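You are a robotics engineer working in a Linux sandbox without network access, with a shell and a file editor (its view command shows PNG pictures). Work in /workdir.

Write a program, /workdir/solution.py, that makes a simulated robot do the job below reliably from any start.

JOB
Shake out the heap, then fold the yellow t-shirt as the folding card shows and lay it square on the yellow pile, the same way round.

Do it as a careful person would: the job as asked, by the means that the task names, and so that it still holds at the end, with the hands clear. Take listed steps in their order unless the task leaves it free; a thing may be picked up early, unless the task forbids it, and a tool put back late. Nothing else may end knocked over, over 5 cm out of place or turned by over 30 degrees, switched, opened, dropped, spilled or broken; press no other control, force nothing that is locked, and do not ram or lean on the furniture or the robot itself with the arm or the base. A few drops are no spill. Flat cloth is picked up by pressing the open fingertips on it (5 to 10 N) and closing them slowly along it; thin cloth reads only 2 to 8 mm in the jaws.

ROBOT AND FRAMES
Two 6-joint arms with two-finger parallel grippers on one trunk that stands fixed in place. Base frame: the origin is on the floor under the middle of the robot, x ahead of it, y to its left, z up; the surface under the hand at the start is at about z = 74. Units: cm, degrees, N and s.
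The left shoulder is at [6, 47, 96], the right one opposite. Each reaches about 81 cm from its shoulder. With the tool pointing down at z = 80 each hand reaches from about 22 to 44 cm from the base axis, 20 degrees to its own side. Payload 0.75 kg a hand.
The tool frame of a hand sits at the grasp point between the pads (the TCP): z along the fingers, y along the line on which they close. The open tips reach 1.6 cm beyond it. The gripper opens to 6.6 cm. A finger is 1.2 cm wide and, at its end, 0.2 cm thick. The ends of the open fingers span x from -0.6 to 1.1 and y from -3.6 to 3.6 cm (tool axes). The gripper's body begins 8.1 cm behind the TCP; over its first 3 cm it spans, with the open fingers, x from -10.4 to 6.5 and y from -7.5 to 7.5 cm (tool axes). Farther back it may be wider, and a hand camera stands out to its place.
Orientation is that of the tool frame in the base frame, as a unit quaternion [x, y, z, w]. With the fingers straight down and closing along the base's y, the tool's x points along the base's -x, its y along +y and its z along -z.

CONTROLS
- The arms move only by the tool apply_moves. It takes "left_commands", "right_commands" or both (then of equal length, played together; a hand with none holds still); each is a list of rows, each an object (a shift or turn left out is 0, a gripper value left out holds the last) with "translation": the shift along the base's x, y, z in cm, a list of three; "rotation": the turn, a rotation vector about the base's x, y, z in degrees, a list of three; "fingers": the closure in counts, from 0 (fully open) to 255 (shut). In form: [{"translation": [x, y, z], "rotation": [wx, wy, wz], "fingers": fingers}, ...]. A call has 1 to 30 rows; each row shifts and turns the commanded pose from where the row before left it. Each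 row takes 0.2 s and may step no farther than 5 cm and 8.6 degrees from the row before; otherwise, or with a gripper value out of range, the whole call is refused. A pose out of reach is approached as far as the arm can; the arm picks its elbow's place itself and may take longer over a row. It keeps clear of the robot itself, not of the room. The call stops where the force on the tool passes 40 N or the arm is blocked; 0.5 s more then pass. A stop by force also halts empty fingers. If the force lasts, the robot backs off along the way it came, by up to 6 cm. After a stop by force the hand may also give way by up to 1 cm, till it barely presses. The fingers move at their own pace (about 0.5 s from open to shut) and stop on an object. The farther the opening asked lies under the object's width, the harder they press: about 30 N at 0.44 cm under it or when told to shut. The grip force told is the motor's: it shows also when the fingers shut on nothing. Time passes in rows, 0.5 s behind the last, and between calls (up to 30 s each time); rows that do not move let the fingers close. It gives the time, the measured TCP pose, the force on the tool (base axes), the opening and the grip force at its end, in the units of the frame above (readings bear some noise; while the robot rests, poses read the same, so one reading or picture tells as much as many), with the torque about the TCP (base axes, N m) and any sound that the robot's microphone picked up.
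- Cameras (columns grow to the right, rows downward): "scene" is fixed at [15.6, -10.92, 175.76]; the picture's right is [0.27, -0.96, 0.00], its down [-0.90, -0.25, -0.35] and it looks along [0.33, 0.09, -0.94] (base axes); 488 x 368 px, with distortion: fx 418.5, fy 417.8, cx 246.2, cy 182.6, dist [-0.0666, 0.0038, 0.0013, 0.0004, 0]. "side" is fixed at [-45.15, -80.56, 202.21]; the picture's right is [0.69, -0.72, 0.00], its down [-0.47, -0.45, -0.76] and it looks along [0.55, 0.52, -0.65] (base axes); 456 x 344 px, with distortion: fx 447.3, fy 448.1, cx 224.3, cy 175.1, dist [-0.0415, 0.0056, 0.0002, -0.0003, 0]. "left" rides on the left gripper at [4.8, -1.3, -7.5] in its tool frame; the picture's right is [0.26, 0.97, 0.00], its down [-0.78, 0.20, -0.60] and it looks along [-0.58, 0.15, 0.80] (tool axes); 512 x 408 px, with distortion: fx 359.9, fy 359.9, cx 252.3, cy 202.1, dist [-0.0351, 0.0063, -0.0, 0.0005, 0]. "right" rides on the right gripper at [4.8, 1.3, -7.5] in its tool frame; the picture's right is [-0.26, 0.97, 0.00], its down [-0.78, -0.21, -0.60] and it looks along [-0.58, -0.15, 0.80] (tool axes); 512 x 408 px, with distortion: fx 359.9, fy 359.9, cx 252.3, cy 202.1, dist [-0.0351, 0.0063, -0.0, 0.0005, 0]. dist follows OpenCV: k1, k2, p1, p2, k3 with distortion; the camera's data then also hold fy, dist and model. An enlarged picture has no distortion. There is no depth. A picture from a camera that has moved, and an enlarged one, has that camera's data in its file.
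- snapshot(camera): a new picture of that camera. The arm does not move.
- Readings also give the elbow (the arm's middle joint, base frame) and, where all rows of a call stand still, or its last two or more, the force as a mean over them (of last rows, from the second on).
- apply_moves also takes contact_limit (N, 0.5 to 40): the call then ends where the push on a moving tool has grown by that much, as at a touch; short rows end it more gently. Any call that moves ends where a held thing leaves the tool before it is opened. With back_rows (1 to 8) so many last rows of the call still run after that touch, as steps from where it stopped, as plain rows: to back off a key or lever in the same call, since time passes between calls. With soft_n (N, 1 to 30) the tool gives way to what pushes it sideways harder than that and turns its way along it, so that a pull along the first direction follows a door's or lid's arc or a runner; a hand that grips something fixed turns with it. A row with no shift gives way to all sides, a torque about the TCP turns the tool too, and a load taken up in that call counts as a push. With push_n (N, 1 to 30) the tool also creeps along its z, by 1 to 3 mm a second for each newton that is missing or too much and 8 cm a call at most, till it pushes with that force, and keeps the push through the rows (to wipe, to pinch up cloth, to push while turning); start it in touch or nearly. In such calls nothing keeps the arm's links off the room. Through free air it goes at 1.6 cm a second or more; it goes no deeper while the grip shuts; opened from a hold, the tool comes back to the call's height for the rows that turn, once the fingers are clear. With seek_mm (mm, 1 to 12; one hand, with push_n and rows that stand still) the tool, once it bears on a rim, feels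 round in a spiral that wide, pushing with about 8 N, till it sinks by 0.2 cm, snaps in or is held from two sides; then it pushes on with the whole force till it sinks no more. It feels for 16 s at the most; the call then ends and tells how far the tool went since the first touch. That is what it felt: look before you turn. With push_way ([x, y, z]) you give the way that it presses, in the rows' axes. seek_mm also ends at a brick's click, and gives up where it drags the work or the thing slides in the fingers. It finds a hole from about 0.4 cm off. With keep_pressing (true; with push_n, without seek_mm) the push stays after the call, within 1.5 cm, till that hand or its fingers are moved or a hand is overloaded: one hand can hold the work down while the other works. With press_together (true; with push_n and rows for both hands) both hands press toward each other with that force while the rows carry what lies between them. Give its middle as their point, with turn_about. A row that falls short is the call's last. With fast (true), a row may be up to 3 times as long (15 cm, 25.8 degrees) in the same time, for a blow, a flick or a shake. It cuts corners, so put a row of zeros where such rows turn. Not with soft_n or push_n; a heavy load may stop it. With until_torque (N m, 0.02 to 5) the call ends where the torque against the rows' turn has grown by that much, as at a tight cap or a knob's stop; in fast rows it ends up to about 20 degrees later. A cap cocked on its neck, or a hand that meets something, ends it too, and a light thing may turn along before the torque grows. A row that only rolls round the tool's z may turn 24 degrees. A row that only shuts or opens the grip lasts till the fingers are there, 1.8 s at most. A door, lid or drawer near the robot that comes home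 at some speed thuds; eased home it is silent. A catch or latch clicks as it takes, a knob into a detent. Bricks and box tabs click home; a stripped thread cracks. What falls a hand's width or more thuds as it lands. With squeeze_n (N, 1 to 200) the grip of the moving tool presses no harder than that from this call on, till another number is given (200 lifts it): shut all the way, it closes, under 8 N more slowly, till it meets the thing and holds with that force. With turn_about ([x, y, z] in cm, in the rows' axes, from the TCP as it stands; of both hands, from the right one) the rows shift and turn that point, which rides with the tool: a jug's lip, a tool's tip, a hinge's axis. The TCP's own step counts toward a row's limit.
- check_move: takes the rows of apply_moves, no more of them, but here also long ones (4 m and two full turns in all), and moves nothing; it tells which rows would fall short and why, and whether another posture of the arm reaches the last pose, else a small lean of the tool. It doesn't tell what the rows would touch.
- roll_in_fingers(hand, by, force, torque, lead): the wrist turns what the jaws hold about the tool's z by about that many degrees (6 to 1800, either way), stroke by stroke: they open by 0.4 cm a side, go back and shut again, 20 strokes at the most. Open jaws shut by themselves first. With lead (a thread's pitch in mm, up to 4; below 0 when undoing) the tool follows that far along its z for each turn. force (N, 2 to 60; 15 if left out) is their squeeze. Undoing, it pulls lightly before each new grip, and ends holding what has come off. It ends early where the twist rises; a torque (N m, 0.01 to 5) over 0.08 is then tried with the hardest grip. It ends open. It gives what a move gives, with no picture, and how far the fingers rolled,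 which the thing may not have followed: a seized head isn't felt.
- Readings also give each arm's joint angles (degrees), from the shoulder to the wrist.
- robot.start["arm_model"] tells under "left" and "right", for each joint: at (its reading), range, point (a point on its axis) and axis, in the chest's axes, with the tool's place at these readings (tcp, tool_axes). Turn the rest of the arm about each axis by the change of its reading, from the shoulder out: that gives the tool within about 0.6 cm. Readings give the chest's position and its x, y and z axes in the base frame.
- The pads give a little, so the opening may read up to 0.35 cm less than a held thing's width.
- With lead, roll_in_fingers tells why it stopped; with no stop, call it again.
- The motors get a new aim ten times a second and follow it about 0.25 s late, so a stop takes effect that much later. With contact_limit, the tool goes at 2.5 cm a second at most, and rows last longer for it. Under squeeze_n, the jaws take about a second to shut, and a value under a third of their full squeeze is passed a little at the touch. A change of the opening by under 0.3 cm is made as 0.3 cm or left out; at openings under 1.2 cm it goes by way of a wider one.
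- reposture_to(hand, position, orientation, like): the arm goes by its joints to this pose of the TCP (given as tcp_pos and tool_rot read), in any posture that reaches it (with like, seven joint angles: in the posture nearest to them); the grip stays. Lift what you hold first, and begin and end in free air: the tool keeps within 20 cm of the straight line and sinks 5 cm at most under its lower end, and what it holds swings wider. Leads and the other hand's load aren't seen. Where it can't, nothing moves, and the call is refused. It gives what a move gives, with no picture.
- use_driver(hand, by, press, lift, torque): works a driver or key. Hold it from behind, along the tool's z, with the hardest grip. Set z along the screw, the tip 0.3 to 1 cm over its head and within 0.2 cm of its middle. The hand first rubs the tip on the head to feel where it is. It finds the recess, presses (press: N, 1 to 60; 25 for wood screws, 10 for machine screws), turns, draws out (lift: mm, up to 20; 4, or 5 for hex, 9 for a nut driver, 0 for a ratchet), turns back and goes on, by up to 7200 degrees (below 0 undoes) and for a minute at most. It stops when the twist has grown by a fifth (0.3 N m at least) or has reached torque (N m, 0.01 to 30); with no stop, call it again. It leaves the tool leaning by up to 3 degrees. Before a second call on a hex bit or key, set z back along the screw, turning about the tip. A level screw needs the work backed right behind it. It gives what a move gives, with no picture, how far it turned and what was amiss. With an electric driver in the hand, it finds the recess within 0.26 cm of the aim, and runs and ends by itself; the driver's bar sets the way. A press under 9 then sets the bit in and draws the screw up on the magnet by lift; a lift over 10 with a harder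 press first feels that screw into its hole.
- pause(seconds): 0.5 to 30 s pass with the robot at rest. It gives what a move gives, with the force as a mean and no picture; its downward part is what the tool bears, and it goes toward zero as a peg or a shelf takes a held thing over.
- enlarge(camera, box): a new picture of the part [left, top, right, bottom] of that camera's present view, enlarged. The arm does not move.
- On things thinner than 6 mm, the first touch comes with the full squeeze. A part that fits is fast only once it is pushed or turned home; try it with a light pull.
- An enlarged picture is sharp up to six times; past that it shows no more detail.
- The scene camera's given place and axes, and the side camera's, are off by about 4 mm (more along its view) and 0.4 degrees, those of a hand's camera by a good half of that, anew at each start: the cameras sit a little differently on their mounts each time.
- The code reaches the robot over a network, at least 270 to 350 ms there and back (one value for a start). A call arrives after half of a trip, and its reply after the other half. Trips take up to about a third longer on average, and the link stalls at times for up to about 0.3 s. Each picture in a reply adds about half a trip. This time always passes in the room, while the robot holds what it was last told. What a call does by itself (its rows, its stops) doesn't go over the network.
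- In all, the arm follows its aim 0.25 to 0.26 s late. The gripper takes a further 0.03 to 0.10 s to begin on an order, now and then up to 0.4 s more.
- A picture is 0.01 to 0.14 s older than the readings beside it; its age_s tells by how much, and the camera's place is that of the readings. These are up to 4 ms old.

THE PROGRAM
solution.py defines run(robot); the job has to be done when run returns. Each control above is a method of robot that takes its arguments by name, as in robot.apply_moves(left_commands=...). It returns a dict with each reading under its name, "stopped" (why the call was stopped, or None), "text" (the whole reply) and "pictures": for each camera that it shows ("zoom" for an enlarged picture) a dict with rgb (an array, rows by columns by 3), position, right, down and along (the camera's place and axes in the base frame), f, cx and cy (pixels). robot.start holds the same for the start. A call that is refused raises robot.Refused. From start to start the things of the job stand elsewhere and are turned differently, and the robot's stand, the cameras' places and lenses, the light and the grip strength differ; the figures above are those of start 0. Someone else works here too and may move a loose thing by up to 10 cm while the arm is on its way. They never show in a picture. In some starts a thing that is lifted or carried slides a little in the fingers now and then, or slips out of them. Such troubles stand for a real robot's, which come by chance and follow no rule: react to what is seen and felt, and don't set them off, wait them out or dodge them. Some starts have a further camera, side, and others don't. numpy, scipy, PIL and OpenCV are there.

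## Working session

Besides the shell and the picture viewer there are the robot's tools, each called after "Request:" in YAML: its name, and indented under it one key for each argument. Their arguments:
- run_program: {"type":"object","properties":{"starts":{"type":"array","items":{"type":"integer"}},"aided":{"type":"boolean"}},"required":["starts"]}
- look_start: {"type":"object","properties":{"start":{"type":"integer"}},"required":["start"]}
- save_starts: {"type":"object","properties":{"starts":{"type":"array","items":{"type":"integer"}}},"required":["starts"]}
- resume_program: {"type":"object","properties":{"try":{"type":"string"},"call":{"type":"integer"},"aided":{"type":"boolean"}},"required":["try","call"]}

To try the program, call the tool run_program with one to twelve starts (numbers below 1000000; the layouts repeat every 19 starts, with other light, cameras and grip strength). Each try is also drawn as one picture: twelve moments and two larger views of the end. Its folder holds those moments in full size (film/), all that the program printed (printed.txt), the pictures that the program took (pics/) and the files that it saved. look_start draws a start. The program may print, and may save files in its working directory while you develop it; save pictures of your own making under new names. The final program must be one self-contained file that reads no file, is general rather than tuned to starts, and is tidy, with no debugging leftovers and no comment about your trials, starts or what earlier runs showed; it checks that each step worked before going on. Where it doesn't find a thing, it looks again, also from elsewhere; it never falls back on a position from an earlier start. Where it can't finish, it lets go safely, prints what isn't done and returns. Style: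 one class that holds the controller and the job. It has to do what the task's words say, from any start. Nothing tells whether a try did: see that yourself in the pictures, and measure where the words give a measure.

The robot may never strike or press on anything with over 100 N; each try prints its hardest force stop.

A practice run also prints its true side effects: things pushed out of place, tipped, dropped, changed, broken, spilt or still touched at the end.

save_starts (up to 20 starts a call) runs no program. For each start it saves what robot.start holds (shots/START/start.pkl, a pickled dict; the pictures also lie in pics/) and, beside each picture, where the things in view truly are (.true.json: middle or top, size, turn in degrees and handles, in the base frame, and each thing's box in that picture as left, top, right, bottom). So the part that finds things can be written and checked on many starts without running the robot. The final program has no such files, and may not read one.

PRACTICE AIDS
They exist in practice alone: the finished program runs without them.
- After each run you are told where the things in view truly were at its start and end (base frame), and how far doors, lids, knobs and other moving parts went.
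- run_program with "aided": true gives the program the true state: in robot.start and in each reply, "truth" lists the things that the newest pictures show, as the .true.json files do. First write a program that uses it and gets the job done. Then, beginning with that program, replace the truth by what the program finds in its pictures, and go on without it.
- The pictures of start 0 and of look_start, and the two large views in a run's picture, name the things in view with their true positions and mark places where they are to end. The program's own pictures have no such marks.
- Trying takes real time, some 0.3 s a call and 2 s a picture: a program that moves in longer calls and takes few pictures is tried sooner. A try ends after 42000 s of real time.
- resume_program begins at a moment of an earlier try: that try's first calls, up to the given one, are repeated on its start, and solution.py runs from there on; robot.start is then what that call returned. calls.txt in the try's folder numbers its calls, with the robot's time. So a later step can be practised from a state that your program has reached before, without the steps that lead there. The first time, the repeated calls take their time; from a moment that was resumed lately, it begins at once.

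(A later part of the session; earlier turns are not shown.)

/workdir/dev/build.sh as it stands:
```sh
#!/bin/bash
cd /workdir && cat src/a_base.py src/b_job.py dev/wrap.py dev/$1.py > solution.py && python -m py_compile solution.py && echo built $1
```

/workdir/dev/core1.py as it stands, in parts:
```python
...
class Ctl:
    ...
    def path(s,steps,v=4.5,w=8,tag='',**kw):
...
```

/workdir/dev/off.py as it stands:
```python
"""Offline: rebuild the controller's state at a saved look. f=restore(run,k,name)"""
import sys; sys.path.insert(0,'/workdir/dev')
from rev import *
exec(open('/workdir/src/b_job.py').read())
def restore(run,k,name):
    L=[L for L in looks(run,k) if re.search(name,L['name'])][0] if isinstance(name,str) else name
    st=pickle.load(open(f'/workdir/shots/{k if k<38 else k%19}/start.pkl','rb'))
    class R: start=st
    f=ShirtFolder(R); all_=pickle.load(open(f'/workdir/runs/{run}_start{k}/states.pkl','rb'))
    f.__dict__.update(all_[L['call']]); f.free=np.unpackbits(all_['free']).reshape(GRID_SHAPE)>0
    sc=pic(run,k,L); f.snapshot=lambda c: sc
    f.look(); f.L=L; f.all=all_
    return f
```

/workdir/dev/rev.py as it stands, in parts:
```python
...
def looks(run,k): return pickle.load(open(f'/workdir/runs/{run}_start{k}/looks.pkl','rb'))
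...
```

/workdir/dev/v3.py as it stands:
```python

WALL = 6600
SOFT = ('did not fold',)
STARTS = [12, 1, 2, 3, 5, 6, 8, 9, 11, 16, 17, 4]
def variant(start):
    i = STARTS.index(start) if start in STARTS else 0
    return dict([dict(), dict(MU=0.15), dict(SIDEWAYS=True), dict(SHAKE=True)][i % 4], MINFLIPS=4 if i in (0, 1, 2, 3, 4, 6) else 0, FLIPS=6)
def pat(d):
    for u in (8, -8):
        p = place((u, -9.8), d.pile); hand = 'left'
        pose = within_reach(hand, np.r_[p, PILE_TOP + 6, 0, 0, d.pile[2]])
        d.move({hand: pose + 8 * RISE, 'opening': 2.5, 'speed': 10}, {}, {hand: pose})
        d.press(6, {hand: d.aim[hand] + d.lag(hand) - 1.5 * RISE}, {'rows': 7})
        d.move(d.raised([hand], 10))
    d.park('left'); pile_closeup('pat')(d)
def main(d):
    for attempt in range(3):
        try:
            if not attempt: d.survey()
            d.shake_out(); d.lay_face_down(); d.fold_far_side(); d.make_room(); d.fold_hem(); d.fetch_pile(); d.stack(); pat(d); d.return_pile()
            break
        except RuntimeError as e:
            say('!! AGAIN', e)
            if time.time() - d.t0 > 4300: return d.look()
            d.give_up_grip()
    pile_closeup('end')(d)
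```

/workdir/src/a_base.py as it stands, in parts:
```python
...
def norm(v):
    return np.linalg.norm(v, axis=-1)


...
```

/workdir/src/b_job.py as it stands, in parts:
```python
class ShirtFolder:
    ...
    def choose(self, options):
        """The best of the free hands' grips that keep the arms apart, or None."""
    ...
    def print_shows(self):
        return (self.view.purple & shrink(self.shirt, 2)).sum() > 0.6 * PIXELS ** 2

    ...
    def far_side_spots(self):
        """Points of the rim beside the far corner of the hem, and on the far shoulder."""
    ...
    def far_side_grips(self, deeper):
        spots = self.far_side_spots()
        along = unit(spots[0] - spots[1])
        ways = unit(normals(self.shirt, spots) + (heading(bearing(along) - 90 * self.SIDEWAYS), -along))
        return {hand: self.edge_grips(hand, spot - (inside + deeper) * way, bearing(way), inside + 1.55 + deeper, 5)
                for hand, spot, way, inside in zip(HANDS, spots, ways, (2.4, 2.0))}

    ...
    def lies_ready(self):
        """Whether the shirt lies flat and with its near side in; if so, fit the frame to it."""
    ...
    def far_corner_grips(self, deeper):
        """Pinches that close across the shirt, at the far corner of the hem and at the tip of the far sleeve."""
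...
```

```bash
cd /workdir; awk '/== spread_out/{f=1} /== make_room/{f=0} f' tmp/mock/start0/log.txt | grep -v look | cut -c1-125 | sed 's/ err \[.*//' | head -64; cat > tmp/a.py <<'E'
import sys; sys.path.insert(0,'/workdir/dev')
from off import *
# grips on the real lays of the last batch
ims=[];lab=[]
for k in [12,1,2,3,5,6,8,9,11,16,17]:
    for L in [L for L in looks('039',k) if re.search('spread|turn_over',L['name']) and not L['held']][:2]:
        f=restore('039',k,L); f.held=set()
        for sw in (False,True):
            f.SIDEWAYS=sw
            try:
                sp=f.far_side_spots(); g=f.choose(f.far_side_grips(0))
                print(k,L['name'],sw,round(norm(sp[0]-sp[1]),1),g and np.round(g['left'].pose,1), 'print',f.print_shows(), end=' ')
            except RuntimeError as e: print(k,L['name'],sw,e,end=' ')
        if 'turn' in L['name']:
            ok=f.lies_ready(); g=f.choose(f.far_corner_grips(0)); g2=f.choose(f.far_corner_grips(.4))
            print('\n      ready',ok,np.round(f.misfit[0],1),g and np.round(g['right'].pose,1),g2 and np.round(g2['left'].pose,1),end='')
        print()
E
python tmp/a.py 2>&1 | cut -c1-220
```

```text
== spread_out call 121 wall 6 t 137.9
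[122] spread_out 13r wall 6 t 141.4  
      clear 28.1
     l [50.0, 3.7, 130.6, 52.4, -51.6, -111.3]
     r [48.0, -27.2, 138.6, 59.7, 28.1, 40.0]
[123] spread_out 12r wall 6 t 144.7  
      clear 28.1
     l [50.0, 3.7, 130.6, 52.4, -51.6, -111.3]
     r [48.0, -27.2, 138.6, 59.7, 28.1, 40.0]
[124] spread_out 9r wall 6 t 147.4  
      clear 26.3
     l [62.0, 3.7, 121.8, 62.9, -48.6, -111.3]
     r [72.8, -25.2, 130.3, 87.5, 28.5, 40.0]
  hung {'left': [62.0, 3.7, 121.8], 'right': [72.8, -25.2, 130.3]} [[42.4, -15.5, 74.1], [38.4, -9.7, 74.1], [43.3, 1.2, 74.1
[127] spread_out 24r wall 7 t 153.1  
      clear 14.6
     l [23.3, 3.7, 79.8, -0.0, -0.0, -111.3]
     r [21.2, -27.6, 86.3, 0.0, 0.0, 40.0]
[128] spread_out 1r wall 7 t 154.2  
      clear 14.6
     l [23.3, 3.7, 76.8, -0.0, -0.0, -111.3]
     r [21.2, -27.6, 83.3, 0.0, 0.0, 40.0]
[129] spread_out 6r wall 7 t 156.3  
     l [23.3, 3.7, 86.3, -0.0, -0.0, -111.3]
     r [21.2, -27.6, 92.8, 0.0, 0.0, 40.0]
[130] spread_out 9r wall 7 t 159.0  
     l [20.0, 62.0, 104.6, 0.0, 0.0, 47.0]
     r [20.0, -66.0, 104.6, 0.0, -0.0, -53.6]
== lay_face_down call 131 wall 7 t 159.0
== turn_over call 131 wall 7 t 159.0
  pinch {'left': [53.1, 3.6, 74.0, 15.2, -7.1, -7.6], 'right': [49.7, -37.0, 74.0, -0.8, 4.9, 8.9]} [4.0, 3.6]
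[132] turn_over 10r wall 7 t 161.9  
     l [53.4, 5.6, 76.7, 15.2, -7.1, -7.6]
     r [50.0, -38.8, 76.7, -0.8, 4.9, 8.9]
[133] turn_over 10r push wall 7 t 164.8  
     l [53.0, 3.1, 74.7, 17.4, -9.1, -7.6]
     r [49.6, -36.5, 74.7, -0.8, 4.9, 8.9]
  widths [0.6, 0.6] {'left': [-0.1, -0.6], 'right': [-0.1, 0.6]} gap 39.7
[134] turn_over 12r wall 7 t 168.1  
      clear 36.5
     l [62.0, 3.7, 121.5, 62.5, -48.3, -7.6]
     r [72.8, -36.3, 118.0, 62.7, 10.0, 8.9]
  hung {'left': [62.0, 3.7, 121.5], 'right': [72.8, -36.3, 118.0]} [[42.4, -15.5, 74.1], [38.4, -9.7, 74.1], [43.3, 1.2, 74.1
[137] turn_over 20r wall 7 t 173.0  
      clear 29.0
     l [23.6, 3.7, 79.8, 0.0, -0.0, -7.6]
     r [27.1, -37.7, 79.8, 0.0, 0.0, 8.9]
[138] turn_over 4r wall 8 t 174.7  
      clear 29.0
     l [32.3, 3.7, 76.3, 0.0, -0.0, -7.6]
     r [28.8, -37.7, 76.3, 0.0, 0.0, 8.9]
  down gap 41.6 {'left': [-5.7, -32.7], 'right': [-9.2, 8.7]}
[139] turn_over 6r push wall 8 t 176.8  
     l [32.3, 3.7, 75.2, 0.0, -0.0, -7.6]
     r [28.8, -37.8, 75.2, 0.0, 0.0, 8.9]
[140] turn_over 6r wall 8 t 178.9  
     l [32.3, 3.7, 84.7, 0.0, -0.0, -7.6]
     r [28.8, -37.8, 84.7, 0.0, 0.0, 8.9]
[141] turn_over 7r wall 8 t 181.2  
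     l [20.0, 62.0, 104.6, 0.0, 0.0, 47.0]
     r [20.0, -66.0, 104.6, 0.0, -0.0, -53.6]
  line -1 [10.0, 10.0] 0.0 {}
  ready True flip 1 area 1337 purple 0.0 misfit [0.1, 0.1, 0.1, 0.2, 0.1, 0.1] [38.0, -29.0, -90.0] truth [[4.4, -13.5], [0.4
== turn_over call 142 wall 8 t 181.2
12 v06_spread_out False 43.6 [51.4 12.4 74.  -0.2 -5.  -2.3] print False 12 v06_spread_out True 42.0 [ 50.8  13.   74.   -4.5  -8.3 -86.2] print False 
12 v08_turn_over False 45.2 [53.5 12.8 74.   1.9 -5.  -0.7] print True 12 v08_turn_over True 43.6 [ 53.2  13.2  74.   -2.9 -14.6 -81.6] print True 
      ready True [ 0.4  0.8  0.9  1.9 -0.8 -0.5] [ 64.2 -20.   74.   10.7  21.5  63.5] [ 53.   13.6  74.    0.8  -1.8 -65.1]
1 v05_spread_out False 40.3 [48.5  0.8 74.  14.  -5.1 -0.4] print False 1 v05_spread_out True 38.4 [ 48.5   1.   74.    0.7 -18.7 -72.3] print False 
1 v07_turn_over False 41.3 [ 58.3  -4.3  74.   37.1 -27.6 -30.5] print False 1 v07_turn_over True 39.5 None print False 
      ready False [ 0.7  1.4  3.   4.1 -1.3 -1.1] [ 62.8 -32.4  74.    1.    1.8  61.1] [ 58.   -4.2  74.   24.1 -39.2 -58.4]
2 v05_spread_out False 43.5 [51.3  4.2 74.  14.3 -4.1  3.6] print False 2 v05_spread_out True 41.7 [ 50.8   4.5  74.   -0.1 -22.6 -77.5] print False 
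2 v07_turn_over False 45.6 [55.1  4.8 74.  19.  -8.  -8.7] print True 2 v07_turn_over True 43.6 [ 54.8   5.   74.    5.3 -32.  -71.7] print True 
      ready False [ 0.3  0.6  0.8  1.7 -0.3 -0.6] [ 66.  -29.   74.    8.8  17.9  63.8] [ 54.6   5.6  74.    4.8 -23.5 -78.5]
3 v05_spread_out False 43.3 [49.5  5.2 74.   8.  -5.   0.1] print False 3 v05_spread_out True 41.4 [ 49.4   5.4  74.    0.3 -16.8 -71.8] print False 
3 v07_turn_over False 39.9 [ 59.3  -0.5  74.   40.9 -21.7 -21.7] print True 3 v07_turn_over True 38.4 None print True 
      ready False [ 0.8  2.5  3.4  4.3 -0.9 -4. ] [ 63.4 -25.2  74.   10.2  17.2  59.4] [ 59.4  -0.2  74.   26.1 -37.9 -55.4]
5 v05_spread_out False the shirt does not lie open 5 v05_spread_out True the shirt does not lie open 
5 v07_turn_over False the shirt does not lie open 5 v07_turn_over True the shirt does not lie open 
      ready False [ 1.5  3.1  3.4  4.8 -6.7 -2.2] [ 61.8 -17.   74.    8.3  13.7  58.7] [ 58.6   6.4  74.   16.2 -27.6 -59.5]
6 v05_spread_out False 43.9 [51.   4.6 74.   8.5 -4.   6.7] print False 6 v05_spread_out True 42.4 [ 50.9   5.   74.   -0.4 -16.8 -74.1] print False 
6 v07_turn_over False 45.6 [53.5  3.8 74.  15.6 -6.2 -4.3] print False 6 v07_turn_over True 44.0 [ 53.    4.5  74.    0.  -26.5 -79.1] print False 
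      ready True [ 0.2  0.6  0.9  2.2 -0.2 -0.1] [ 63.  -30.6  74.    2.3   3.3  54.8] [ 53.    4.8  74.    4.4 -13.3 -71.8]
8 v05_spread_out False 44.1 [49.8  5.2 74.  10.  -4.9  0.3] print False 8 v05_spread_out True 42.4 [ 49.7   5.5  74.    0.3 -16.8 -71.6] print False 
8 v07_turn_over False 39.7 None print False 8 v07_turn_over True 38.0 None print False 
      ready False [ 1.4  3.7  5.2 12.5 -0.4 -3.8] [ 60.4 -30.8  74.    0.    0.   55. ] [ 56.8  -3.   74.   24.5 -38.9 -57.8]
9 v05_spread_out False 43.2 [51.2 -0.8 74.  25.7 -6.2 -2.6] print False 9 v05_spread_out True 41.7 [ 50.8  -0.2  74.    5.6 -27.9 -68.5] print False 
9 v07_turn_over False 45.4 [ 56.4  -1.8  74.   38.1 -13.3 -12.1] print True 9 v07_turn_over True 43.7 [ 56.   -1.2  74.   14.6 -39.7 -63. ] print True 
      ready True [ 0.3  0.6  0.9  1.9 -0.3 -0.3] [ 66.  -35.6  74.    9.7  15.2  57.5] [ 56.2  -1.2  74.   19.2 -30.5 -57.8]
11 v05_spread_out False 43.4 [50.9  1.4 74.  17.6 -6.4 -4.4] print False 11 v05_spread_out True 41.5 [ 50.6   1.9  74.    1.3 -26.4 -76.3] print False 
11 v07_turn_over False 45.6 [53.6  2.8 74.  21.8 -5.7 -1.9] print True 11 v07_turn_over True 43.8 [ 53.2   3.3  74.    3.  -28.3 -73.8] print True 
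      ready True [ 0.2  0.4  0.6  1.9 -0.1 -0.1] [ 64.8 -30.4  74.    5.5  10.6  62.5] [ 53.    3.8  74.    3.6 -21.7 -80.5]
16 v06_spread_out False 44.5 [55.   6.2 74.  13.8 -5.4 -1.8] print False 16 v06_spread_out True 42.9 [ 54.8   6.7  74.    0.2 -28.4 -79.5] print False 
16 v08_turn_over False 45.4 [53.5  7.  74.   7.5 -5.7 -5.1] print True 16 v08_turn_over True 43.8 [ 53.4   7.4  74.    0.2 -18.7 -73.9] print True 
      ready True [ 0.2  0.8  1.1  2.  -0.7 -0.8] [ 65.  -26.2  74.    8.5  13.6  58. ] [ 53.2   7.8  74.    3.5  -9.4 -69.5]
17 v05_spread_out False 44.4 [50.   6.2 74.   6.6 -4.2  7.2] print False 17 v05_spread_out True 42.9 [ 49.7   6.8  74.   -1.6 -14.8 -76.7] print False 
17 v07_turn_over False 45.6 [55.4  3.6 74.  25.3 -7.8 -6.3] print False 17 v07_turn_over True 44.1 [ 54.8   4.3  74.    5.6 -33.9 -72.2] print False 
      ready True [ 0.2  0.5  0.8  1.8 -0.  -0.2] [ 63.6 -30.6  74.    3.5   4.9  54.5] [ 54.8   4.2  74.   10.9 -21.4 -62.9]
```

```bash
cd /workdir; sed -i 's/^STARTS = .*/STARTS = [31, 20, 21, 22, 24, 25, 27, 28, 30, 35, 26, 23]/' dev/v3.py; dev/build.sh v3; python -c "import solution" && rm -f log.txt; for k in 4 5 17; do timeout 250 python dev/mock2.py $k >/dev/null 2>tmp/err$k.txt; echo "-- $k"; tail -1 tmp/err$k.txt; grep -E '!!|== end|Error' tmp/mock/start$k/log.txt | cut -c1-160| head -5; done
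```

```text
built v3
-- 4
== end call 231 wall 10 t 338.4
-- 5
== end call 239 wall 10 t 360.0
-- 17
== end call 231 wall 10 t 337.2
```

Request:
run_program:
  starts: [31,20,21,22,24,25,27,28,30,35,26,23]
  aided: true

```text
start 31: the program ran to its end; ended at 418 s after 187 calls; force stops 0; side effects: club tee is still touched; picture: runs/040_start31/film.png
truly, at the start (base frame, cm): yellow t-shirt middle [43.2, 12.0, 77.5], its own corners (two of the hem, then the upper outer ends) [[46.9, 6.6, 74.1], [41.2, 10.6, 74.1], [42.0, 22.5, 74.1], [46.5, 15.2, 74.1]], the middle of its top edge [45.0, 14.0, 81.6], 17% lying open; folded yellow t-shirt middle [39.4, 39.2, 77.1], turned -90.0 degrees; folded yellow t-shirt middle [40.3, 39.5, 75.0], turned -93.0 degrees; malachite box middle [28.5, -37.6, 75.7], turned -96.0 degrees; azurite box middle [37.7, -37.6, 75.7], turned -83.0 degrees
truly, at the end (base frame, cm): yellow t-shirt middle [39.3, -11.5, 74.6], its own corners (two of the hem, then the upper outer ends) [[37.8, 10.9, 74.6], [51.3, 11.6, 74.9], [59.4, -26.3, 74.3], [47.1, -19.0, 74.7]], the middle of its top edge [32.1, -30.8, 74.2], 62% lying open; azurite box middle [37.7, -37.6, 75.7], turned -83.0 degrees; malachite box middle [28.5, -37.6, 75.7], turned -96.0 degrees; pyrite box middle [37.7, -47.8, 75.7], turned -93.0 degrees; amethyst box middle [28.5, -47.8, 75.7], turned -85.0 degrees; label feeder middle [53.6, -43.0, 77.7], turned -90.0 degrees; folded yellow t-shirt middle [39.4, 39.2, 77.1], turned -90.0 degrees; folded yellow t-shirt middle [40.3, 39.5, 75.0], turned -93.0 degrees; brown carton left bottom flap middle [30.0, -63.5, 74.8], turned to 0.0 degrees (shut 90.0, open 0.0); brown carton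 left wall middle [38.0, -63.5, 74.8], turned to 2.0 degrees (shut 90.0, open 0.0); brown carton left top flap middle [46.0, -63.5, 74.8], turned to 0.0 degrees (shut 90.0, open 0.0); brown carton front bottom flap middle [29.6, -67.0, 74.2], turned to 0.0 degrees (shut 90.0, open 0.0); brown carton middle [38.0, -67.0, 74.2], turned -90.0 degrees; folding card middle [70.9, 28.2, 88.5], turned -97.0 degrees; brown carton front top flap middle [46.4, -67.0, 74.2], turned to 0.0 degrees (shut 90.0, open 0.0)
truly, parts that move: brown carton left bottom flap turns from 90 (shut) to 0 (open) degrees: 0 at the start, 0 to 0 on the way, 0 at the end; brown carton front bottom flap turns from 90 (shut) to 0 (open) degrees: 0 at the start, 0 to 0 on the way, 0 at the end; brown carton left wall turns from 90 (shut) to 0 (open) degrees: 2 at the start, 2 to 2 on the way, 2 at the end; brown carton back bottom flap turns from 90 (shut) to 0 (open) degrees: 0 at the start, 0 to 0 on the way, 0 at the end; brown carton back wall turns from 90 (shut) to 0 (open) degrees: 178 at the start, 178 to 178 on the way, 178 at the end; brown carton left top flap turns from 90 (shut) to 0 (open) degrees: 0 at the start, 0 to 0 on the way, 0 at the end; brown carton back top flap turns from 90 (shut) to 0 (open) degrees: 0 at the start, 0 to 0 on the way, 0 at the end; brown carton front top flap turns from 90 (shut) to 0 (open) degrees: 0 at the start, 0 to 0 on the way, 0 at the end

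start 20: the program ran to its end; ended at 156 s after 86 calls; force stops 0; side effects: none; picture: runs/040_start20/film.png
truly, at the start (base frame, cm): yellow t-shirt middle [46.6, -0.7, 77.5], its own corners (two of the hem, then the upper outer ends) [[51.2, -5.3, 74.1], [44.9, -2.4, 74.1], [43.4, 9.5, 74.1], [49.2, 3.1, 74.1]], the middle of its top edge [48.0, 1.6, 81.6], 17% lying open; folded yellow t-shirt middle [46.7, 21.5, 77.1], turned -80.0 degrees; folded yellow t-shirt middle [47.8, 22.8, 75.0], turned -83.0 degrees; malachite box middle [33.5, -52.6, 75.7], turned -96.0 degrees; azurite box middle [42.7, -52.6, 75.7], turned -83.0 degrees
truly, at the end (base frame, cm): yellow t-shirt middle [37.2, -18.3, 73.4], its own corners (two of the hem, then the upper outer ends) [[23.0, 2.3, 67.3], [49.7, 6.4, 74.2], [62.9, -29.9, 74.1], [18.6, -29.8, 63.2]], the middle of its top edge [39.2, -25.4, 76.0], 65% lying open; amethyst box middle [33.5, -62.8, 75.7], turned -85.0 degrees; malachite box middle [33.5, -52.6, 75.7], turned -96.0 degrees; brown carton left bottom flap middle [35.0, -78.5, 74.8], turned to 0.0 degrees (shut 90.0, open 0.0); pyrite box middle [42.7, -62.8, 75.7], turned -93.0 degrees; brown carton front bottom flap middle [34.6, -82.0, 74.2], turned to 0.0 degrees (shut 90.0, open 0.0); azurite box middle [42.7, -52.6, 75.7], turned -83.0 degrees; brown carton left wall middle [43.0, -78.5, 74.8], turned to 2.0 degrees (shut 90.0, open 0.0); brown carton middle [43.0, -82.0, 74.2], turned -90.0 degrees; brown carton back bottom flap middle [34.6, -96.0, 75.1], turned to 0.0 degrees (shut 90.0, open 0.0)
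truly, parts that move: brown carton left bottom flap turns from 90 (shut) to 0 (open) degrees: 0 at the start, 0 to 0 on the way, 0 at the end; brown carton front bottom flap turns from 90 (shut) to 0 (open) degrees: 0 at the start, 0 to 0 on the way, 0 at the end; brown carton left wall turns from 90 (shut) to 0 (open) degrees: 2 at the start, 2 to 2 on the way, 2 at the end; brown carton back bottom flap turns from 90 (shut) to 0 (open) degrees: 0 at the start, 0 to 0 on the way, 0 at the end

start 21: the program ran to its end; ended at 285 s after 130 calls; force stops 0; side effects: none; picture: runs/040_start21/film.png
truly, at the start (base frame, cm): yellow t-shirt middle [42.2, -2.9, 77.5], its own corners (two of the hem, then the upper outer ends) [[42.4, -9.4, 74.1], [39.8, -3.0, 74.1], [46.9, 6.6, 74.1], [46.7, -2.0, 74.1]], the middle of its top edge [44.8, -2.2, 81.6], 17% lying open; folded yellow t-shirt middle [51.1, 27.2, 77.1], turned -73.0 degrees; folded yellow t-shirt middle [52.0, 28.5, 75.0], turned -75.0 degrees
truly, at the end (base frame, cm): yellow t-shirt middle [36.0, -16.9, 72.7], its own corners (two of the hem, then the upper outer ends) [[48.6, -1.8, 74.2], [24.0, 5.4, 65.9], [22.8, -26.6, 57.9], [61.6, -27.7, 74.1]], the middle of its top edge [34.9, -37.4, 74.2], 70% lying open; amethyst box middle [33.5, -62.8, 75.7], turned -85.0 degrees; malachite box middle [33.5, -52.6, 75.7], turned -96.0 degrees; brown carton left bottom flap middle [35.0, -78.5, 74.8], turned to 0.0 degrees (shut 90.0, open 0.0); pyrite box middle [42.7, -62.8, 75.7], turned -93.0 degrees; brown carton front bottom flap middle [34.6, -82.0, 74.2], turned to 0.0 degrees (shut 90.0, open 0.0); azurite box middle [42.7, -52.6, 75.7], turned -83.0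 degrees; brown carton left wall middle [43.0, -78.5, 74.8], turned to 2.0 degrees (shut 90.0, open 0.0); brown carton middle [43.0, -82.0, 74.2], turned -90.0 degrees
truly, parts that move: brown carton left bottom flap turns from 90 (shut) to 0 (open) degrees: 0 at the start, 0 to 0 on the way, 0 at the end; brown carton front bottom flap turns from 90 (shut) to 0 (open) degrees: 0 at the start, 0 to 0 on the way, 0 at the end; brown carton left wall turns from 90 (shut) to 0 (open) degrees: 2 at the start, 2 to 2 on the way, 2 at the end; brown carton left top flap turns from 90 (shut) to 0 (open) degrees: 0 at the start, 0 to 0 on the way, 0 at the end

start 22: the program ran to its end; ended at 373 s after 180 calls; force stops 0; side effects: none; picture: runs/040_start22/film.png
truly, at the start (base frame, cm): yellow t-shirt middle [44.9, -8.3, 77.5], its own corners (two of the hem, then the upper outer ends) [[47.4, -14.3, 74.1], [42.6, -9.3, 74.1], [45.9, 2.2, 74.1], [48.8, -5.9, 74.1]], the middle of its top edge [47.1, -6.7, 81.6], 17% lying open; folded yellow t-shirt middle [40.7, 22.7, 77.1], turned -85.0 degrees; folded yellow t-shirt middle [41.9, 23.6, 75.0], turned -87.0 degrees
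truly, at the end (base frame, cm): yellow t-shirt middle [35.3, 1.3, 75.6], its own corners (two of the hem, then the upper outer ends) [[35.5, -6.3, 77.2], [40.1, -7.4, 76.0], [36.8, -1.3, 76.1], [37.2, -3.2, 75.2]], the middle of its top edge [36.6, -11.3, 75.6], 23% lying open; amethyst box middle [33.5, -62.8, 75.7], turned -85.0 degrees; brown carton left bottom flap middle [35.0, -78.5, 74.8], turned to 0.0 degrees (shut 90.0, open 0.0); pyrite box middle [42.7, -62.8, 75.7], turned -93.0 degrees; brown carton front bottom flap middle [34.6, -82.0, 74.2], turned to 0.0 degrees (shut 90.0, open 0.0); azurite box middle [42.7, -52.6, 75.7], turned -83.0 degrees; brown carton left wall middle [43.0, -78.5, 74.8], turned to 2.0 degrees (shut 90.0, open 0.0)
truly, parts that move: brown carton left bottom flap turns from 90 (shut) to 0 (open) degrees: 0 at the start, 0 to 0 on the way, 0 at the end; brown carton front bottom flap turns from 90 (shut) to 0 (open) degrees: 0 at the start, 0 to 0 on the way, 0 at the end; brown carton left top flap turns from 90 (shut) to 0 (open) degrees: 0 at the start, 0 to 0 on the way, 0 at the end; brown carton back bottom flap turns from 90 (shut) to 0 (open) degrees: 0 at the start, 0 to 0 on the way, 0 at the end; brown carton left wall turns from 90 (shut) to 0 (open) degrees: 2 at the start, 2 to 2 on the way, 2 at the end

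start 24: the program ran to its end; ended at 391 s after 179 calls; force stops 0; side effects: club tee is still touched; picture: runs/040_start24/film.png
truly, at the start (base frame, cm): yellow t-shirt middle [41.0, 1.0, 77.5], its own corners (two of the hem, then the upper outer ends) [[45.1, -4.0, 74.1], [39.1, -0.5, 74.1], [38.9, 11.5, 74.1], [44.0, 4.5, 74.1]], the middle of its top edge [42.6, 3.2, 81.6], 17% lying open; folded yellow t-shirt middle [46.2, 42.4, 77.1], turned -90.0 degrees; folded yellow t-shirt middle [47.1, 42.8, 75.0], turned -92.0 degrees; malachite box middle [33.5, -42.6, 75.7], turned -96.0 degrees; azurite box middle [42.7, -42.6, 75.7], turned -83.0 degrees
truly, at the end (base frame, cm): yellow t-shirt middle [37.4, -28.1, 79.8], its own corners (two of the hem, then the upper outer ends) [[39.3, -33.8, 91.8], [49.9, -20.4, 74.8], [40.8, -35.8, 92.6], [43.9, -19.9, 74.2]], the middle of its top edge [40.1, -27.9, 74.2], 19% lying open; azurite box middle [42.7, -42.6, 75.7], turned -84.0 degrees; malachite box middle [33.5, -42.6, 75.7], turned -96.0 degrees; pyrite box middle [42.7, -52.8, 75.7], turned -93.0 degrees; label feeder middle [58.6, -48.0, 77.7], turned -90.0 degrees; brown carton left wall middle [43.0, -68.5, 74.8], turned to 2.0 degrees (shut 90.0, open 0.0); brown carton left bottom flap middle [35.0, -68.5, 74.8], turned to 0.0 degrees (shut 90.0, open 0.0); brown carton left top flap middle [51.0, -68.5, 74.8], turned to 0.0 degrees (shut 90.0, open 0.0); brown carton middle [43.0, -72.0, 74.2], turned -90.0 degrees; brown carton front top flap middle [51.4, -72.0, 74.2], turned to 0.0 degrees (shut 90.0, open 0.0); folded yellow t-shirt middle [46.2, 42.4, 77.1], turned -90.0 degrees; folded yellow t-shirt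 middle [47.1, 42.8, 75.0], turned -92.0 degrees
truly, parts that move: brown carton left bottom flap turns from 90 (shut) to 0 (open) degrees: 0 at the start, 0 to 0 on the way, 0 at the end; brown carton left wall turns from 90 (shut) to 0 (open) degrees: 2 at the start, 2 to 2 on the way, 2 at the end; brown carton back bottom flap turns from 90 (shut) to 0 (open) degrees: 0 at the start, 0 to 0 on the way, 0 at the end; brown carton back wall turns from 90 (shut) to 0 (open) degrees: 178 at the start, 178 to 178 on the way, 178 at the end; brown carton left top flap turns from 90 (shut) to 0 (open) degrees: 0 at the start, 0 to 0 on the way, 0 at the end; brown carton front bottom flap turns from 90 (shut) to 0 (open) degrees: 0 at the start, 0 to 0 on the way, 0 at the end; brown carton front top flap turns from 90 (shut) to 0 (open) degrees: 0 at the start, 0 to 0 on the way, 0 at the end

start 25: the program ran to its end; ended at 234 s after 111 calls; force stops 0; side effects: club tee is still touched; picture: runs/040_start25/film.png
truly, at the start (base frame, cm): yellow t-shirt middle [47.6, -6.5, 77.5], its own corners (two of the hem, then the upper outer ends) [[52.2, -11.0, 74.1], [45.9, -8.2, 74.1], [44.4, 3.7, 74.1], [50.2, -2.7, 74.1]], the middle of its top edge [49.0, -4.1, 81.6], 17% lying open; folded yellow t-shirt middle [43.3, 25.6, 77.1], turned -87.0 degrees; folded yellow t-shirt middle [44.3, 26.1, 75.0], turned -90.0 degrees; malachite box middle [33.5, -52.6, 75.7], turned -96.0 degrees; azurite box middle [42.7, -52.6, 75.7], turned -83.0 degrees
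truly, at the end (base frame, cm): yellow t-shirt middle [23.5, 7.7, 50.4], its own corners (two of the hem, then the upper outer ends) [[28.6, 10.2, 74.6], [19.4, -0.7, 50.0], [19.4, 12.2, 24.7], [26.1, 11.1, 46.6]], the middle of its top edge [27.6, 8.7, 34.3], 9% lying open; folded yellow t-shirt middle [43.3, 25.6, 77.1], turned -87.0 degrees; folded yellow t-shirt middle [44.3, 26.1, 75.0], turned -90.0 degrees; amethyst box middle [33.5, -62.8, 75.7], turned -85.0 degrees; malachite box middle [33.5, -52.6, 75.7], turned -96.0 degrees; brown carton left bottom flap middle [35.0, -78.5, 74.8], turned to 0.0 degrees (shut 90.0, open 0.0); pyrite box middle [42.7, -62.8, 75.7], turned -93.0 degrees; brown carton front bottom flap middle [34.6, -82.0, 74.2], turned to 0.0 degrees (shut 90.0, open 0.0); azurite box middle [42.7, -52.6, 75.7], turned -83.0 degrees; brown carton left wall middle [43.0, -78.5, 74.8], turned to 2.0 degrees (shut 90.0, open 0.0); brown carton middle [43.0, -82.0, 74.2], turned -90.0 degrees; brown carton left top flap middle [51.0, -78.5, 74.8], turned to 0.0 degrees (shut 90.0, open 0.0)
truly, parts that move: brown carton left bottom flap turns from 90 (shut) to 0 (open) degrees: 0 at the start, 0 to 0 on the way, 0 at the end; brown carton left wall turns from 90 (shut) to 0 (open) degrees: 2 at the start, 2 to 2 on the way, 2 at the end; brown carton left top flap turns from 90 (shut) to 0 (open) degrees: 0 at the start, 0 to 0 on the way, 0 at the end; brown carton back bottom flap turns from 90 (shut) to 0 (open) degrees: 0 at the start, 0 to 0 on the way, 0 at the end; brown carton front bottom flap turns from 90 (shut) to 0 (open) degrees: 0 at the start, 0 to 0 on the way, 0 at the end

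start 27: the program ran to its end; ended at 408 s after 184 calls; force stops 0; side effects: club pile was pushed out of place; club tee is still touched; picture: runs/040_start27/film.png
truly, at the start (base frame, cm): yellow t-shirt middle [35.3, -5.7, 77.5], its own corners (two of the hem, then the upper outer ends) [[36.0, -12.1, 74.1], [32.9, -5.9, 74.1], [39.3, 4.2, 74.1], [39.7, -4.4, 74.1]], the middle of its top edge [37.8, -4.8, 81.6], 17% lying open; folded yellow t-shirt middle [44.0, 32.8, 77.1], turned -76.0 degrees; folded yellow t-shirt middle [45.1, 34.1, 75.0], turned -79.0 degrees
truly, at the end (base frame, cm): yellow t-shirt middle [40.9, -1.4, 75.5], its own corners (two of the hem, then the upper outer ends) [[33.6, -7.5, 76.6], [47.7, -9.1, 75.8], [42.7, -8.0, 76.5], [42.1, -5.2, 74.5]], the middle of its top edge [41.0, -14.9, 76.2], 25% lying open; amethyst box middle [28.5, -57.8, 75.7], turned -85.0 degrees; brown carton left bottom flap middle [30.0, -73.5, 74.8], turned to 0.0 degrees (shut 90.0, open 0.0); folded yellow t-shirt middle [37.9, 24.1, 77.1], turned -89.0 degrees; folded yellow t-shirt middle [39.2, 24.2, 75.0], turned -92.0 degrees; brown carton front bottom flap middle [29.6, -77.0, 74.2], turned to 0.0 degrees (shut 90.0, open 0.0); pyrite box middle [37.7, -57.8, 75.7], turned -93.0 degrees; malachite box middle [28.5, -47.6, 75.7], turned -96.0 degrees; brown carton left wall middle [38.0, -73.5, 74.8], turned to 2.0 degrees (shut 90.0, open 0.0); azurite box middle [37.7, -47.6, 75.7], turned -83.0 degrees; brown carton middle [38.0, -77.0, 74.2], turned -90.0 degrees; brown carton back bottom flap middle [29.6, -91.0, 75.1], turned to 0.0 degrees (shut 90.0, open 0.0); brown carton left top flap middle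 [46.0, -73.5, 74.8], turned to 0.0 degrees (shut 90.0, open 0.0); brown carton front top flap middle [46.4, -77.0, 74.2], turned to 0.0 degrees (shut 90.0, open 0.0); brown carton back wall middle [38.0, -91.0, 75.1], turned to 178.0 degrees (shut 90.0, open 0.0)
truly, parts that move: brown carton left bottom flap turns from 90 (shut) to 0 (open) degrees: 0 at the start, 0 to 0 on the way, 0 at the end; brown carton front bottom flap turns from 90 (shut) to 0 (open) degrees: 0 at the start, 0 to 0 on the way, 0 at the end; brown carton left wall turns from 90 (shut) to 0 (open) degrees: 2 at the start, 2 to 2 on the way, 2 at the end; brown carton back bottom flap turns from 90 (shut) to 0 (open) degrees: 0 at the start, 0 to 0 on the way, 0 at the end; brown carton left top flap turns from 90 (shut) to 0 (open) degrees: 0 at the start, 0 to 0 on the way, 0 at the end; brown carton front top flap turns from 90 (shut) to 0 (open) degrees: 0 at the start, 0 to 0 on the way, 0 at the end; brown carton back wall turns from 90 (shut) to 0 (open) degrees: 178 at the start, 178 to 178 on the way, 178 at the end

start 28: the program ran to its end; ended at 353 s after 170 calls; force stops 0; side effects: club pile was pushed out of place; club tee is still touched; picture: runs/040_start28/film.png
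truly, at the start (base frame, cm): yellow t-shirt middle [48.5, -10.9, 77.5], its own corners (two of the hem, then the upper outer ends) [[50.7, -17.1, 74.1], [46.2, -11.8, 74.1], [50.0, -0.4, 74.1], [52.5, -8.7, 74.1]], the middle of its top edge [50.7, -9.4, 81.6], 17% lying open; folded yellow t-shirt middle [50.2, 18.7, 77.1], turned -83.0 degrees; folded yellow t-shirt middle [51.4, 19.7, 75.0], turned -86.0 degrees; malachite box middle [38.5, -57.6, 75.7], turned -96.0 degrees; azurite box middle [47.7, -57.6, 75.7], turned -83.0 degrees
truly, at the end (base frame, cm): yellow t-shirt middle [38.8, -24.1, 74.9], its own corners (two of the hem, then the upper outer ends) [[34.6, -0.8, 76.5], [47.4, -2.0, 75.3], [36.5, -33.2, 77.1], [41.4, -35.2, 74.5]], the middle of its top edge [39.2, -45.8, 74.2], 51% lying open; folded yellow t-shirt middle [50.4, 24.9, 75.0], turned -86.0 degrees; folded yellow t-shirt middle [48.9, 25.4, 77.1], turned -84.0 degrees
truly, parts that move: brown carton left bottom flap turns from 90 (shut) to 0 (open) degrees: 0 at the start, 0 to 0 on the way, 0 at the end; brown carton front bottom flap turns from 90 (shut) to 0 (open) degrees: 0 at the start, 0 to 0 on the way, 0 at the end; brown carton left wall turns from 90 (shut) to 0 (open) degrees: 2 at the start, 2 to 2 on the way, 2 at the end; brown carton left top flap turns from 90 (shut) to 0 (open) degrees: 0 at the start, 0 to 0 on the way, 0 at the end

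start 30: the program ran to its end; ended at 125 s after 81 calls; force stops 0; side effects: none; picture: runs/040_start30/film.png
truly, at the start (base frame, cm): yellow t-shirt middle [46.3, -10.3, 77.5], its own corners (two of the hem, then the upper outer ends) [[48.3, -16.5, 74.1], [44.0, -11.0, 74.1], [48.2, 0.2, 74.1], [50.4, -8.1, 74.1]], the middle of its top edge [48.6, -8.8, 81.6], 17% lying open; folded yellow t-shirt middle [44.8, 21.5, 77.1], turned -81.0 degrees; folded yellow t-shirt middle [46.0, 22.7, 75.0], turned -84.0 degrees; malachite box middle [33.5, -62.6, 75.7], turned -96.0 degrees; azurite box middle [42.7, -62.6, 75.7], turned -83.0 degrees; folding card middle [76.3, 7.4, 88.5], turned -70.0 degrees
truly, at the end (base frame, cm): yellow t-shirt middle [40.3, -14.8, 76.5], its own corners (two of the hem, then the upper outer ends) [[36.5, -13.7, 76.5], [42.2, -9.9, 77.4], [38.2, -15.7, 75.6], [40.4, -31.3, 74.1]], the middle of its top edge [39.2, -19.3, 75.8], 28% lying open; malachite box middle [33.5, -62.6, 75.7], turned -96.0 degrees; amethyst box middle [33.5, -72.8, 75.7], turned -85.0 degrees; azurite box middle [42.7, -62.6, 75.7], turned -83.0 degrees; pyrite box middle [42.7, -72.8, 75.7], turned -93.0 degrees; brown carton left bottom flap middle [35.0, -88.5, 74.8], turned to 0.0 degrees (shut 90.0, open 0.0); brown carton front bottom flap middle [34.6, -92.0, 74.2], turned to 0.0 degrees (shut 90.0, open 0.0)
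truly, parts that move: brown carton left bottom flap turns from 90 (shut) to 0 (open) degrees: 0 at the start, 0 to 0 on the way, 0 at the end; brown carton front bottom flap turns from 90 (shut) to 0 (open) degrees: 0 at the start, 0 to 0 on the way, 0 at the end

start 35: the program ran to its end; ended at 301 s after 148 calls; force stops 0; side effects: none; picture: runs/040_start35/film.png
truly, at the start (base frame, cm): yellow t-shirt middle [49.2, 9.1, 77.5], its own corners (two of the hem, then the upper outer ends) [[53.4, 4.1, 74.1], [47.3, 7.5, 74.1], [46.8, 19.4, 74.1], [52.1, 12.6, 74.1]], the middle of its top edge [50.8, 11.3, 81.6], 17% lying open; folded yellow t-shirt middle [44.1, 31.8, 77.1], turned -83.0 degrees; folded yellow t-shirt middle [45.3, 32.7, 75.0], turned -86.0 degrees; folding card middle [73.7, 20.7, 88.5], turned -101.0 degrees; malachite box middle [33.5, -42.6, 75.7], turned -96.0 degrees; azurite box middle [42.7, -42.6, 75.7], turned -83.0 degrees
truly, at the end (base frame, cm): yellow t-shirt middle [37.3, -16.3, 74.6], its own corners (two of the hem, then the upper outer ends) [[30.9, 6.9, 75.6], [45.4, 8.2, 74.5], [58.5, -23.9, 74.8], [39.2, -27.2, 75.7]], the middle of its top edge [35.2, -36.9, 74.2], 66% lying open; brown carton left bottom flap middle [35.0, -68.5, 74.8], turned to 0.0 degrees (shut 90.0, open 0.0); brown carton front bottom flap middle [34.6, -72.0, 74.2], turned to 0.0 degrees (shut 90.0, open 0.0); amethyst box middle [33.5, -52.8, 75.7], turned -85.0 degrees; brown carton left wall middle [43.0, -68.5, 74.8], turned to 2.0 degrees (shut 90.0, open 0.0); brown carton back bottom flap middle [34.6, -86.0, 75.1], turned to 0.0 degrees (shut 90.0, open 0.0); brown carton middle [43.0, -72.0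, 74.2], turned -90.0 degrees; pyrite box middle [42.7, -52.8, 75.7], turned -93.0 degrees; malachite box middle [33.5, -42.6, 75.7], turned -96.0 degrees; brown carton back wall middle [43.0, -86.0, 75.1], turned to 178.0 degrees (shut 90.0, open 0.0); brown carton left top flap middle [51.0, -68.5, 74.8], turned to 0.0 degrees (shut 90.0, open 0.0); azurite box middle [42.5, -42.8, 75.7], turned -83.0 degrees
truly, parts that move: brown carton left bottom flap turns from 90 (shut) to 0 (open) degrees: 0 at the start, 0 to 0 on the way, 0 at the end; brown carton left wall turns from 90 (shut) to 0 (open) degrees: 2 at the start, 2 to 2 on the way, 2 at the end; brown carton back wall turns from 90 (shut) to 0 (open) degrees: 178 at the start, 178 to 178 on the way, 178 at the end; brown carton left top flap turns from 90 (shut) to 0 (open) degrees: 0 at the start, 0 to 0 on the way, 0 at the end; brown carton front top flap turns from 90 (shut) to 0 (open) degrees: 0 at the start, 0 to 0 on the way, 0 at the end; brown carton front bottom flap turns from 90 (shut) to 0 (open) degrees: 0 at the start, 0 to 0 on the way, 0 at the end; brown carton back bottom flap turns from 90 (shut) to 0 (open) degrees: 0 at the start, 0 to 0 on the way, 0 at the end

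start 26: the program ran to its end; ended at 327 s after 157 calls; force stops 0; side effects: none; picture: runs/040_start26/film.png
truly, at the start (base frame, cm): yellow t-shirt middle [44.1, 7.4, 77.5], its own corners (two of the hem, then the upper outer ends) [[46.2, 1.2, 74.1], [41.8, 6.6, 74.1], [45.7, 17.9, 74.1], [48.1, 9.6, 74.1]], the middle of its top edge [46.4, 8.8, 81.6], 17% lying open; folded yellow t-shirt middle [52.7, 39.7, 77.1], turned -100.0 degrees; folded yellow t-shirt middle [53.7, 39.2, 75.0], turned -102.0 degrees; malachite box middle [38.5, -37.6, 75.7], turned -96.0 degrees; azurite box middle [47.7, -37.6, 75.7], turned -83.0 degrees
truly, at the end (base frame, cm): yellow t-shirt middle [42.3, -12.7, 74.6], its own corners (two of the hem, then the upper outer ends) [[32.9, 13.7, 74.8], [55.4, 10.8, 74.2], [62.6, -24.1, 75.2], [43.0, -23.1, 74.9]], the middle of its top edge [38.1, -33.5, 74.2], 73% lying open; brown carton left bottom flap middle [40.0, -63.5, 74.8], turned to 0.0 degrees (shut 90.0, open 0.0); brown carton front bottom flap middle [39.6, -67.0, 74.2], turned to 0.0 degrees (shut 90.0, open 0.0); amethyst box middle [38.5, -47.8, 75.7], turned -85.0 degrees; brown carton back bottom flap middle [39.6, -81.0, 75.1], turned to 0.0 degrees (shut 90.0, open 0.0); brown carton left wall middle [48.0, -63.5, 74.8], turned to 2.0 degrees (shut 90.0, open 0.0); brown carton middle [48.0, -67.0, 74.2], turned -90.0 degrees; brown carton back wall middle [48.0, -81.0, 75.1], turned to 178.0 degrees (shut 90.0, open 0.0)
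truly, parts that move: brown carton left bottom flap turns from 90 (shut) to 0 (open) degrees: 0 at the start, 0 to 0 on the way, 0 at the end; brown carton left wall turns from 90 (shut) to 0 (open) degrees: 2 at the start, 2 to 2 on the way, 2 at the end; brown carton back wall turns from 90 (shut) to 0 (open) degrees: 178 at the start, 178 to 178 on the way, 178 at the end; brown carton left top flap turns from 90 (shut) to 0 (open) degrees: 0 at the start, 0 to 0 on the way, 0 at the end; brown carton front top flap turns from 90 (shut) to 0 (open) degrees: 0 at the start, 0 to 0 on the way, 0 at the end; brown carton front bottom flap turns from 90 (shut) to 0 (open) degrees: 0 at the start, 0 to 0 on the way, 0 at the end; brown carton back bottom flap turns from 90 (shut) to 0 (open) degrees: 0 at the start, 0 to 0 on the way, 0 at the end

start 23: the program ran to its end; ended at 7 s after 5 calls; force stops 0; side effects: none; picture: runs/040_start23/film.png
truly, at the start (base frame, cm): yellow t-shirt middle [39.3, -1.8, 77.5], its own corners (two of the hem, then the upper outer ends) [[40.6, -8.1, 74.1], [36.9, -2.3, 74.1], [42.3, 8.4, 74.1], [43.6, -0.1, 74.1]], the middle of its top edge [41.7, -0.6, 81.6], 17% lying open; folded yellow t-shirt middle [37.4, 36.3, 77.1], turned -85.0 degrees; folded yellow t-shirt middle [38.6, 37.1, 75.0], turned -87.0 degrees; folding card middle [67.6, 3.1, 88.5], turned -74.0 degrees; malachite box middle [28.5, -47.6, 75.7], turned -96.0 degrees; azurite box middle [37.7, -47.6, 75.7], turned -83.0 degrees
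truly, at the end (base frame, cm): yellow t-shirt middle [39.3, -1.8, 77.5], its own corners (two of the hem, then the upper outer ends) [[40.6, -8.1, 74.1], [36.9, -2.3, 74.1], [42.3, 8.4, 74.1], [43.6, -0.1, 74.1]], the middle of its top edge [41.7, -0.6, 81.6], 17% lying open; amethyst box middle [28.5, -57.8, 75.7], turned -85.0 degrees; brown carton left bottom flap middle [30.0, -73.5, 74.8], turned to 0.0 degrees (shut 90.0, open 0.0); brown carton front bottom flap middle [29.6, -77.0, 74.2], turned to 0.0 degrees (shut 90.0, open 0.0); pyrite box middle [37.7, -57.8, 75.7], turned -93.0 degrees; brown carton left wall middle [38.0, -73.5, 74.8], turned to 2.0 degrees (shut 90.0, open 0.0); malachite box middle [28.5, -47.6, 75.7], turned -96.0 degrees; brown carton middle [38.0, -77.0, 74.2], turned -90.0 degrees; azurite box middle [37.7, -47.6, 75.7], turned -83.0 degrees; brown carton back bottom flap middle [29.7, -91.0, 75.1], turned to 0.0 degrees (shut 90.0, open 0.0); brown carton left top flap middle [46.0, -73.5, 74.8], turned to 0.0 degrees (shut 90.0, open 0.0); brown carton front top flap middle [46.4, -77.0, 74.2], turned to 0.0 degrees (shut 90.0, open 0.0); folded yellow t-shirt middle [37.4, 36.3, 77.1], turned -85.0 degrees; brown carton back wall middle [38.0, -91.0, 75.1], turned to 178.0 degrees (shut 90.0, open 0.0); folded yellow t-shirt middle [38.6, 37.1, 75.0], turned -87.0 degrees
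truly, parts that move: brown carton left bottom flap turns from 90 (shut) to 0 (open) degrees: 0 at the start, 0 to 0 on the way, 0 at the end; brown carton front bottom flap turns from 90 (shut) to 0 (open) degrees: 0 at the start, 0 to 0 on the way, 0 at the end; brown carton left wall turns from 90 (shut) to 0 (open) degrees: 2 at the start, 2 to 2 on the way, 2 at the end; brown carton back bottom flap turns from 90 (shut) to 0 (open) degrees: 0 at the start, 0 to 0 on the way, 0 at the end; brown carton left top flap turns from 90 (shut) to 0 (open) degrees: 0 at the start, 0 to 0 on the way, 0 at the end; brown carton front top flap turns from 90 (shut) to 0 (open) degrees: 0 at the start, 0 to 0 on the way, 0 at the end; brown carton back wall turns from 90 (shut) to 0 (open) degrees: 178 at the start, 178 to 178 on the way, 178 at the end
```

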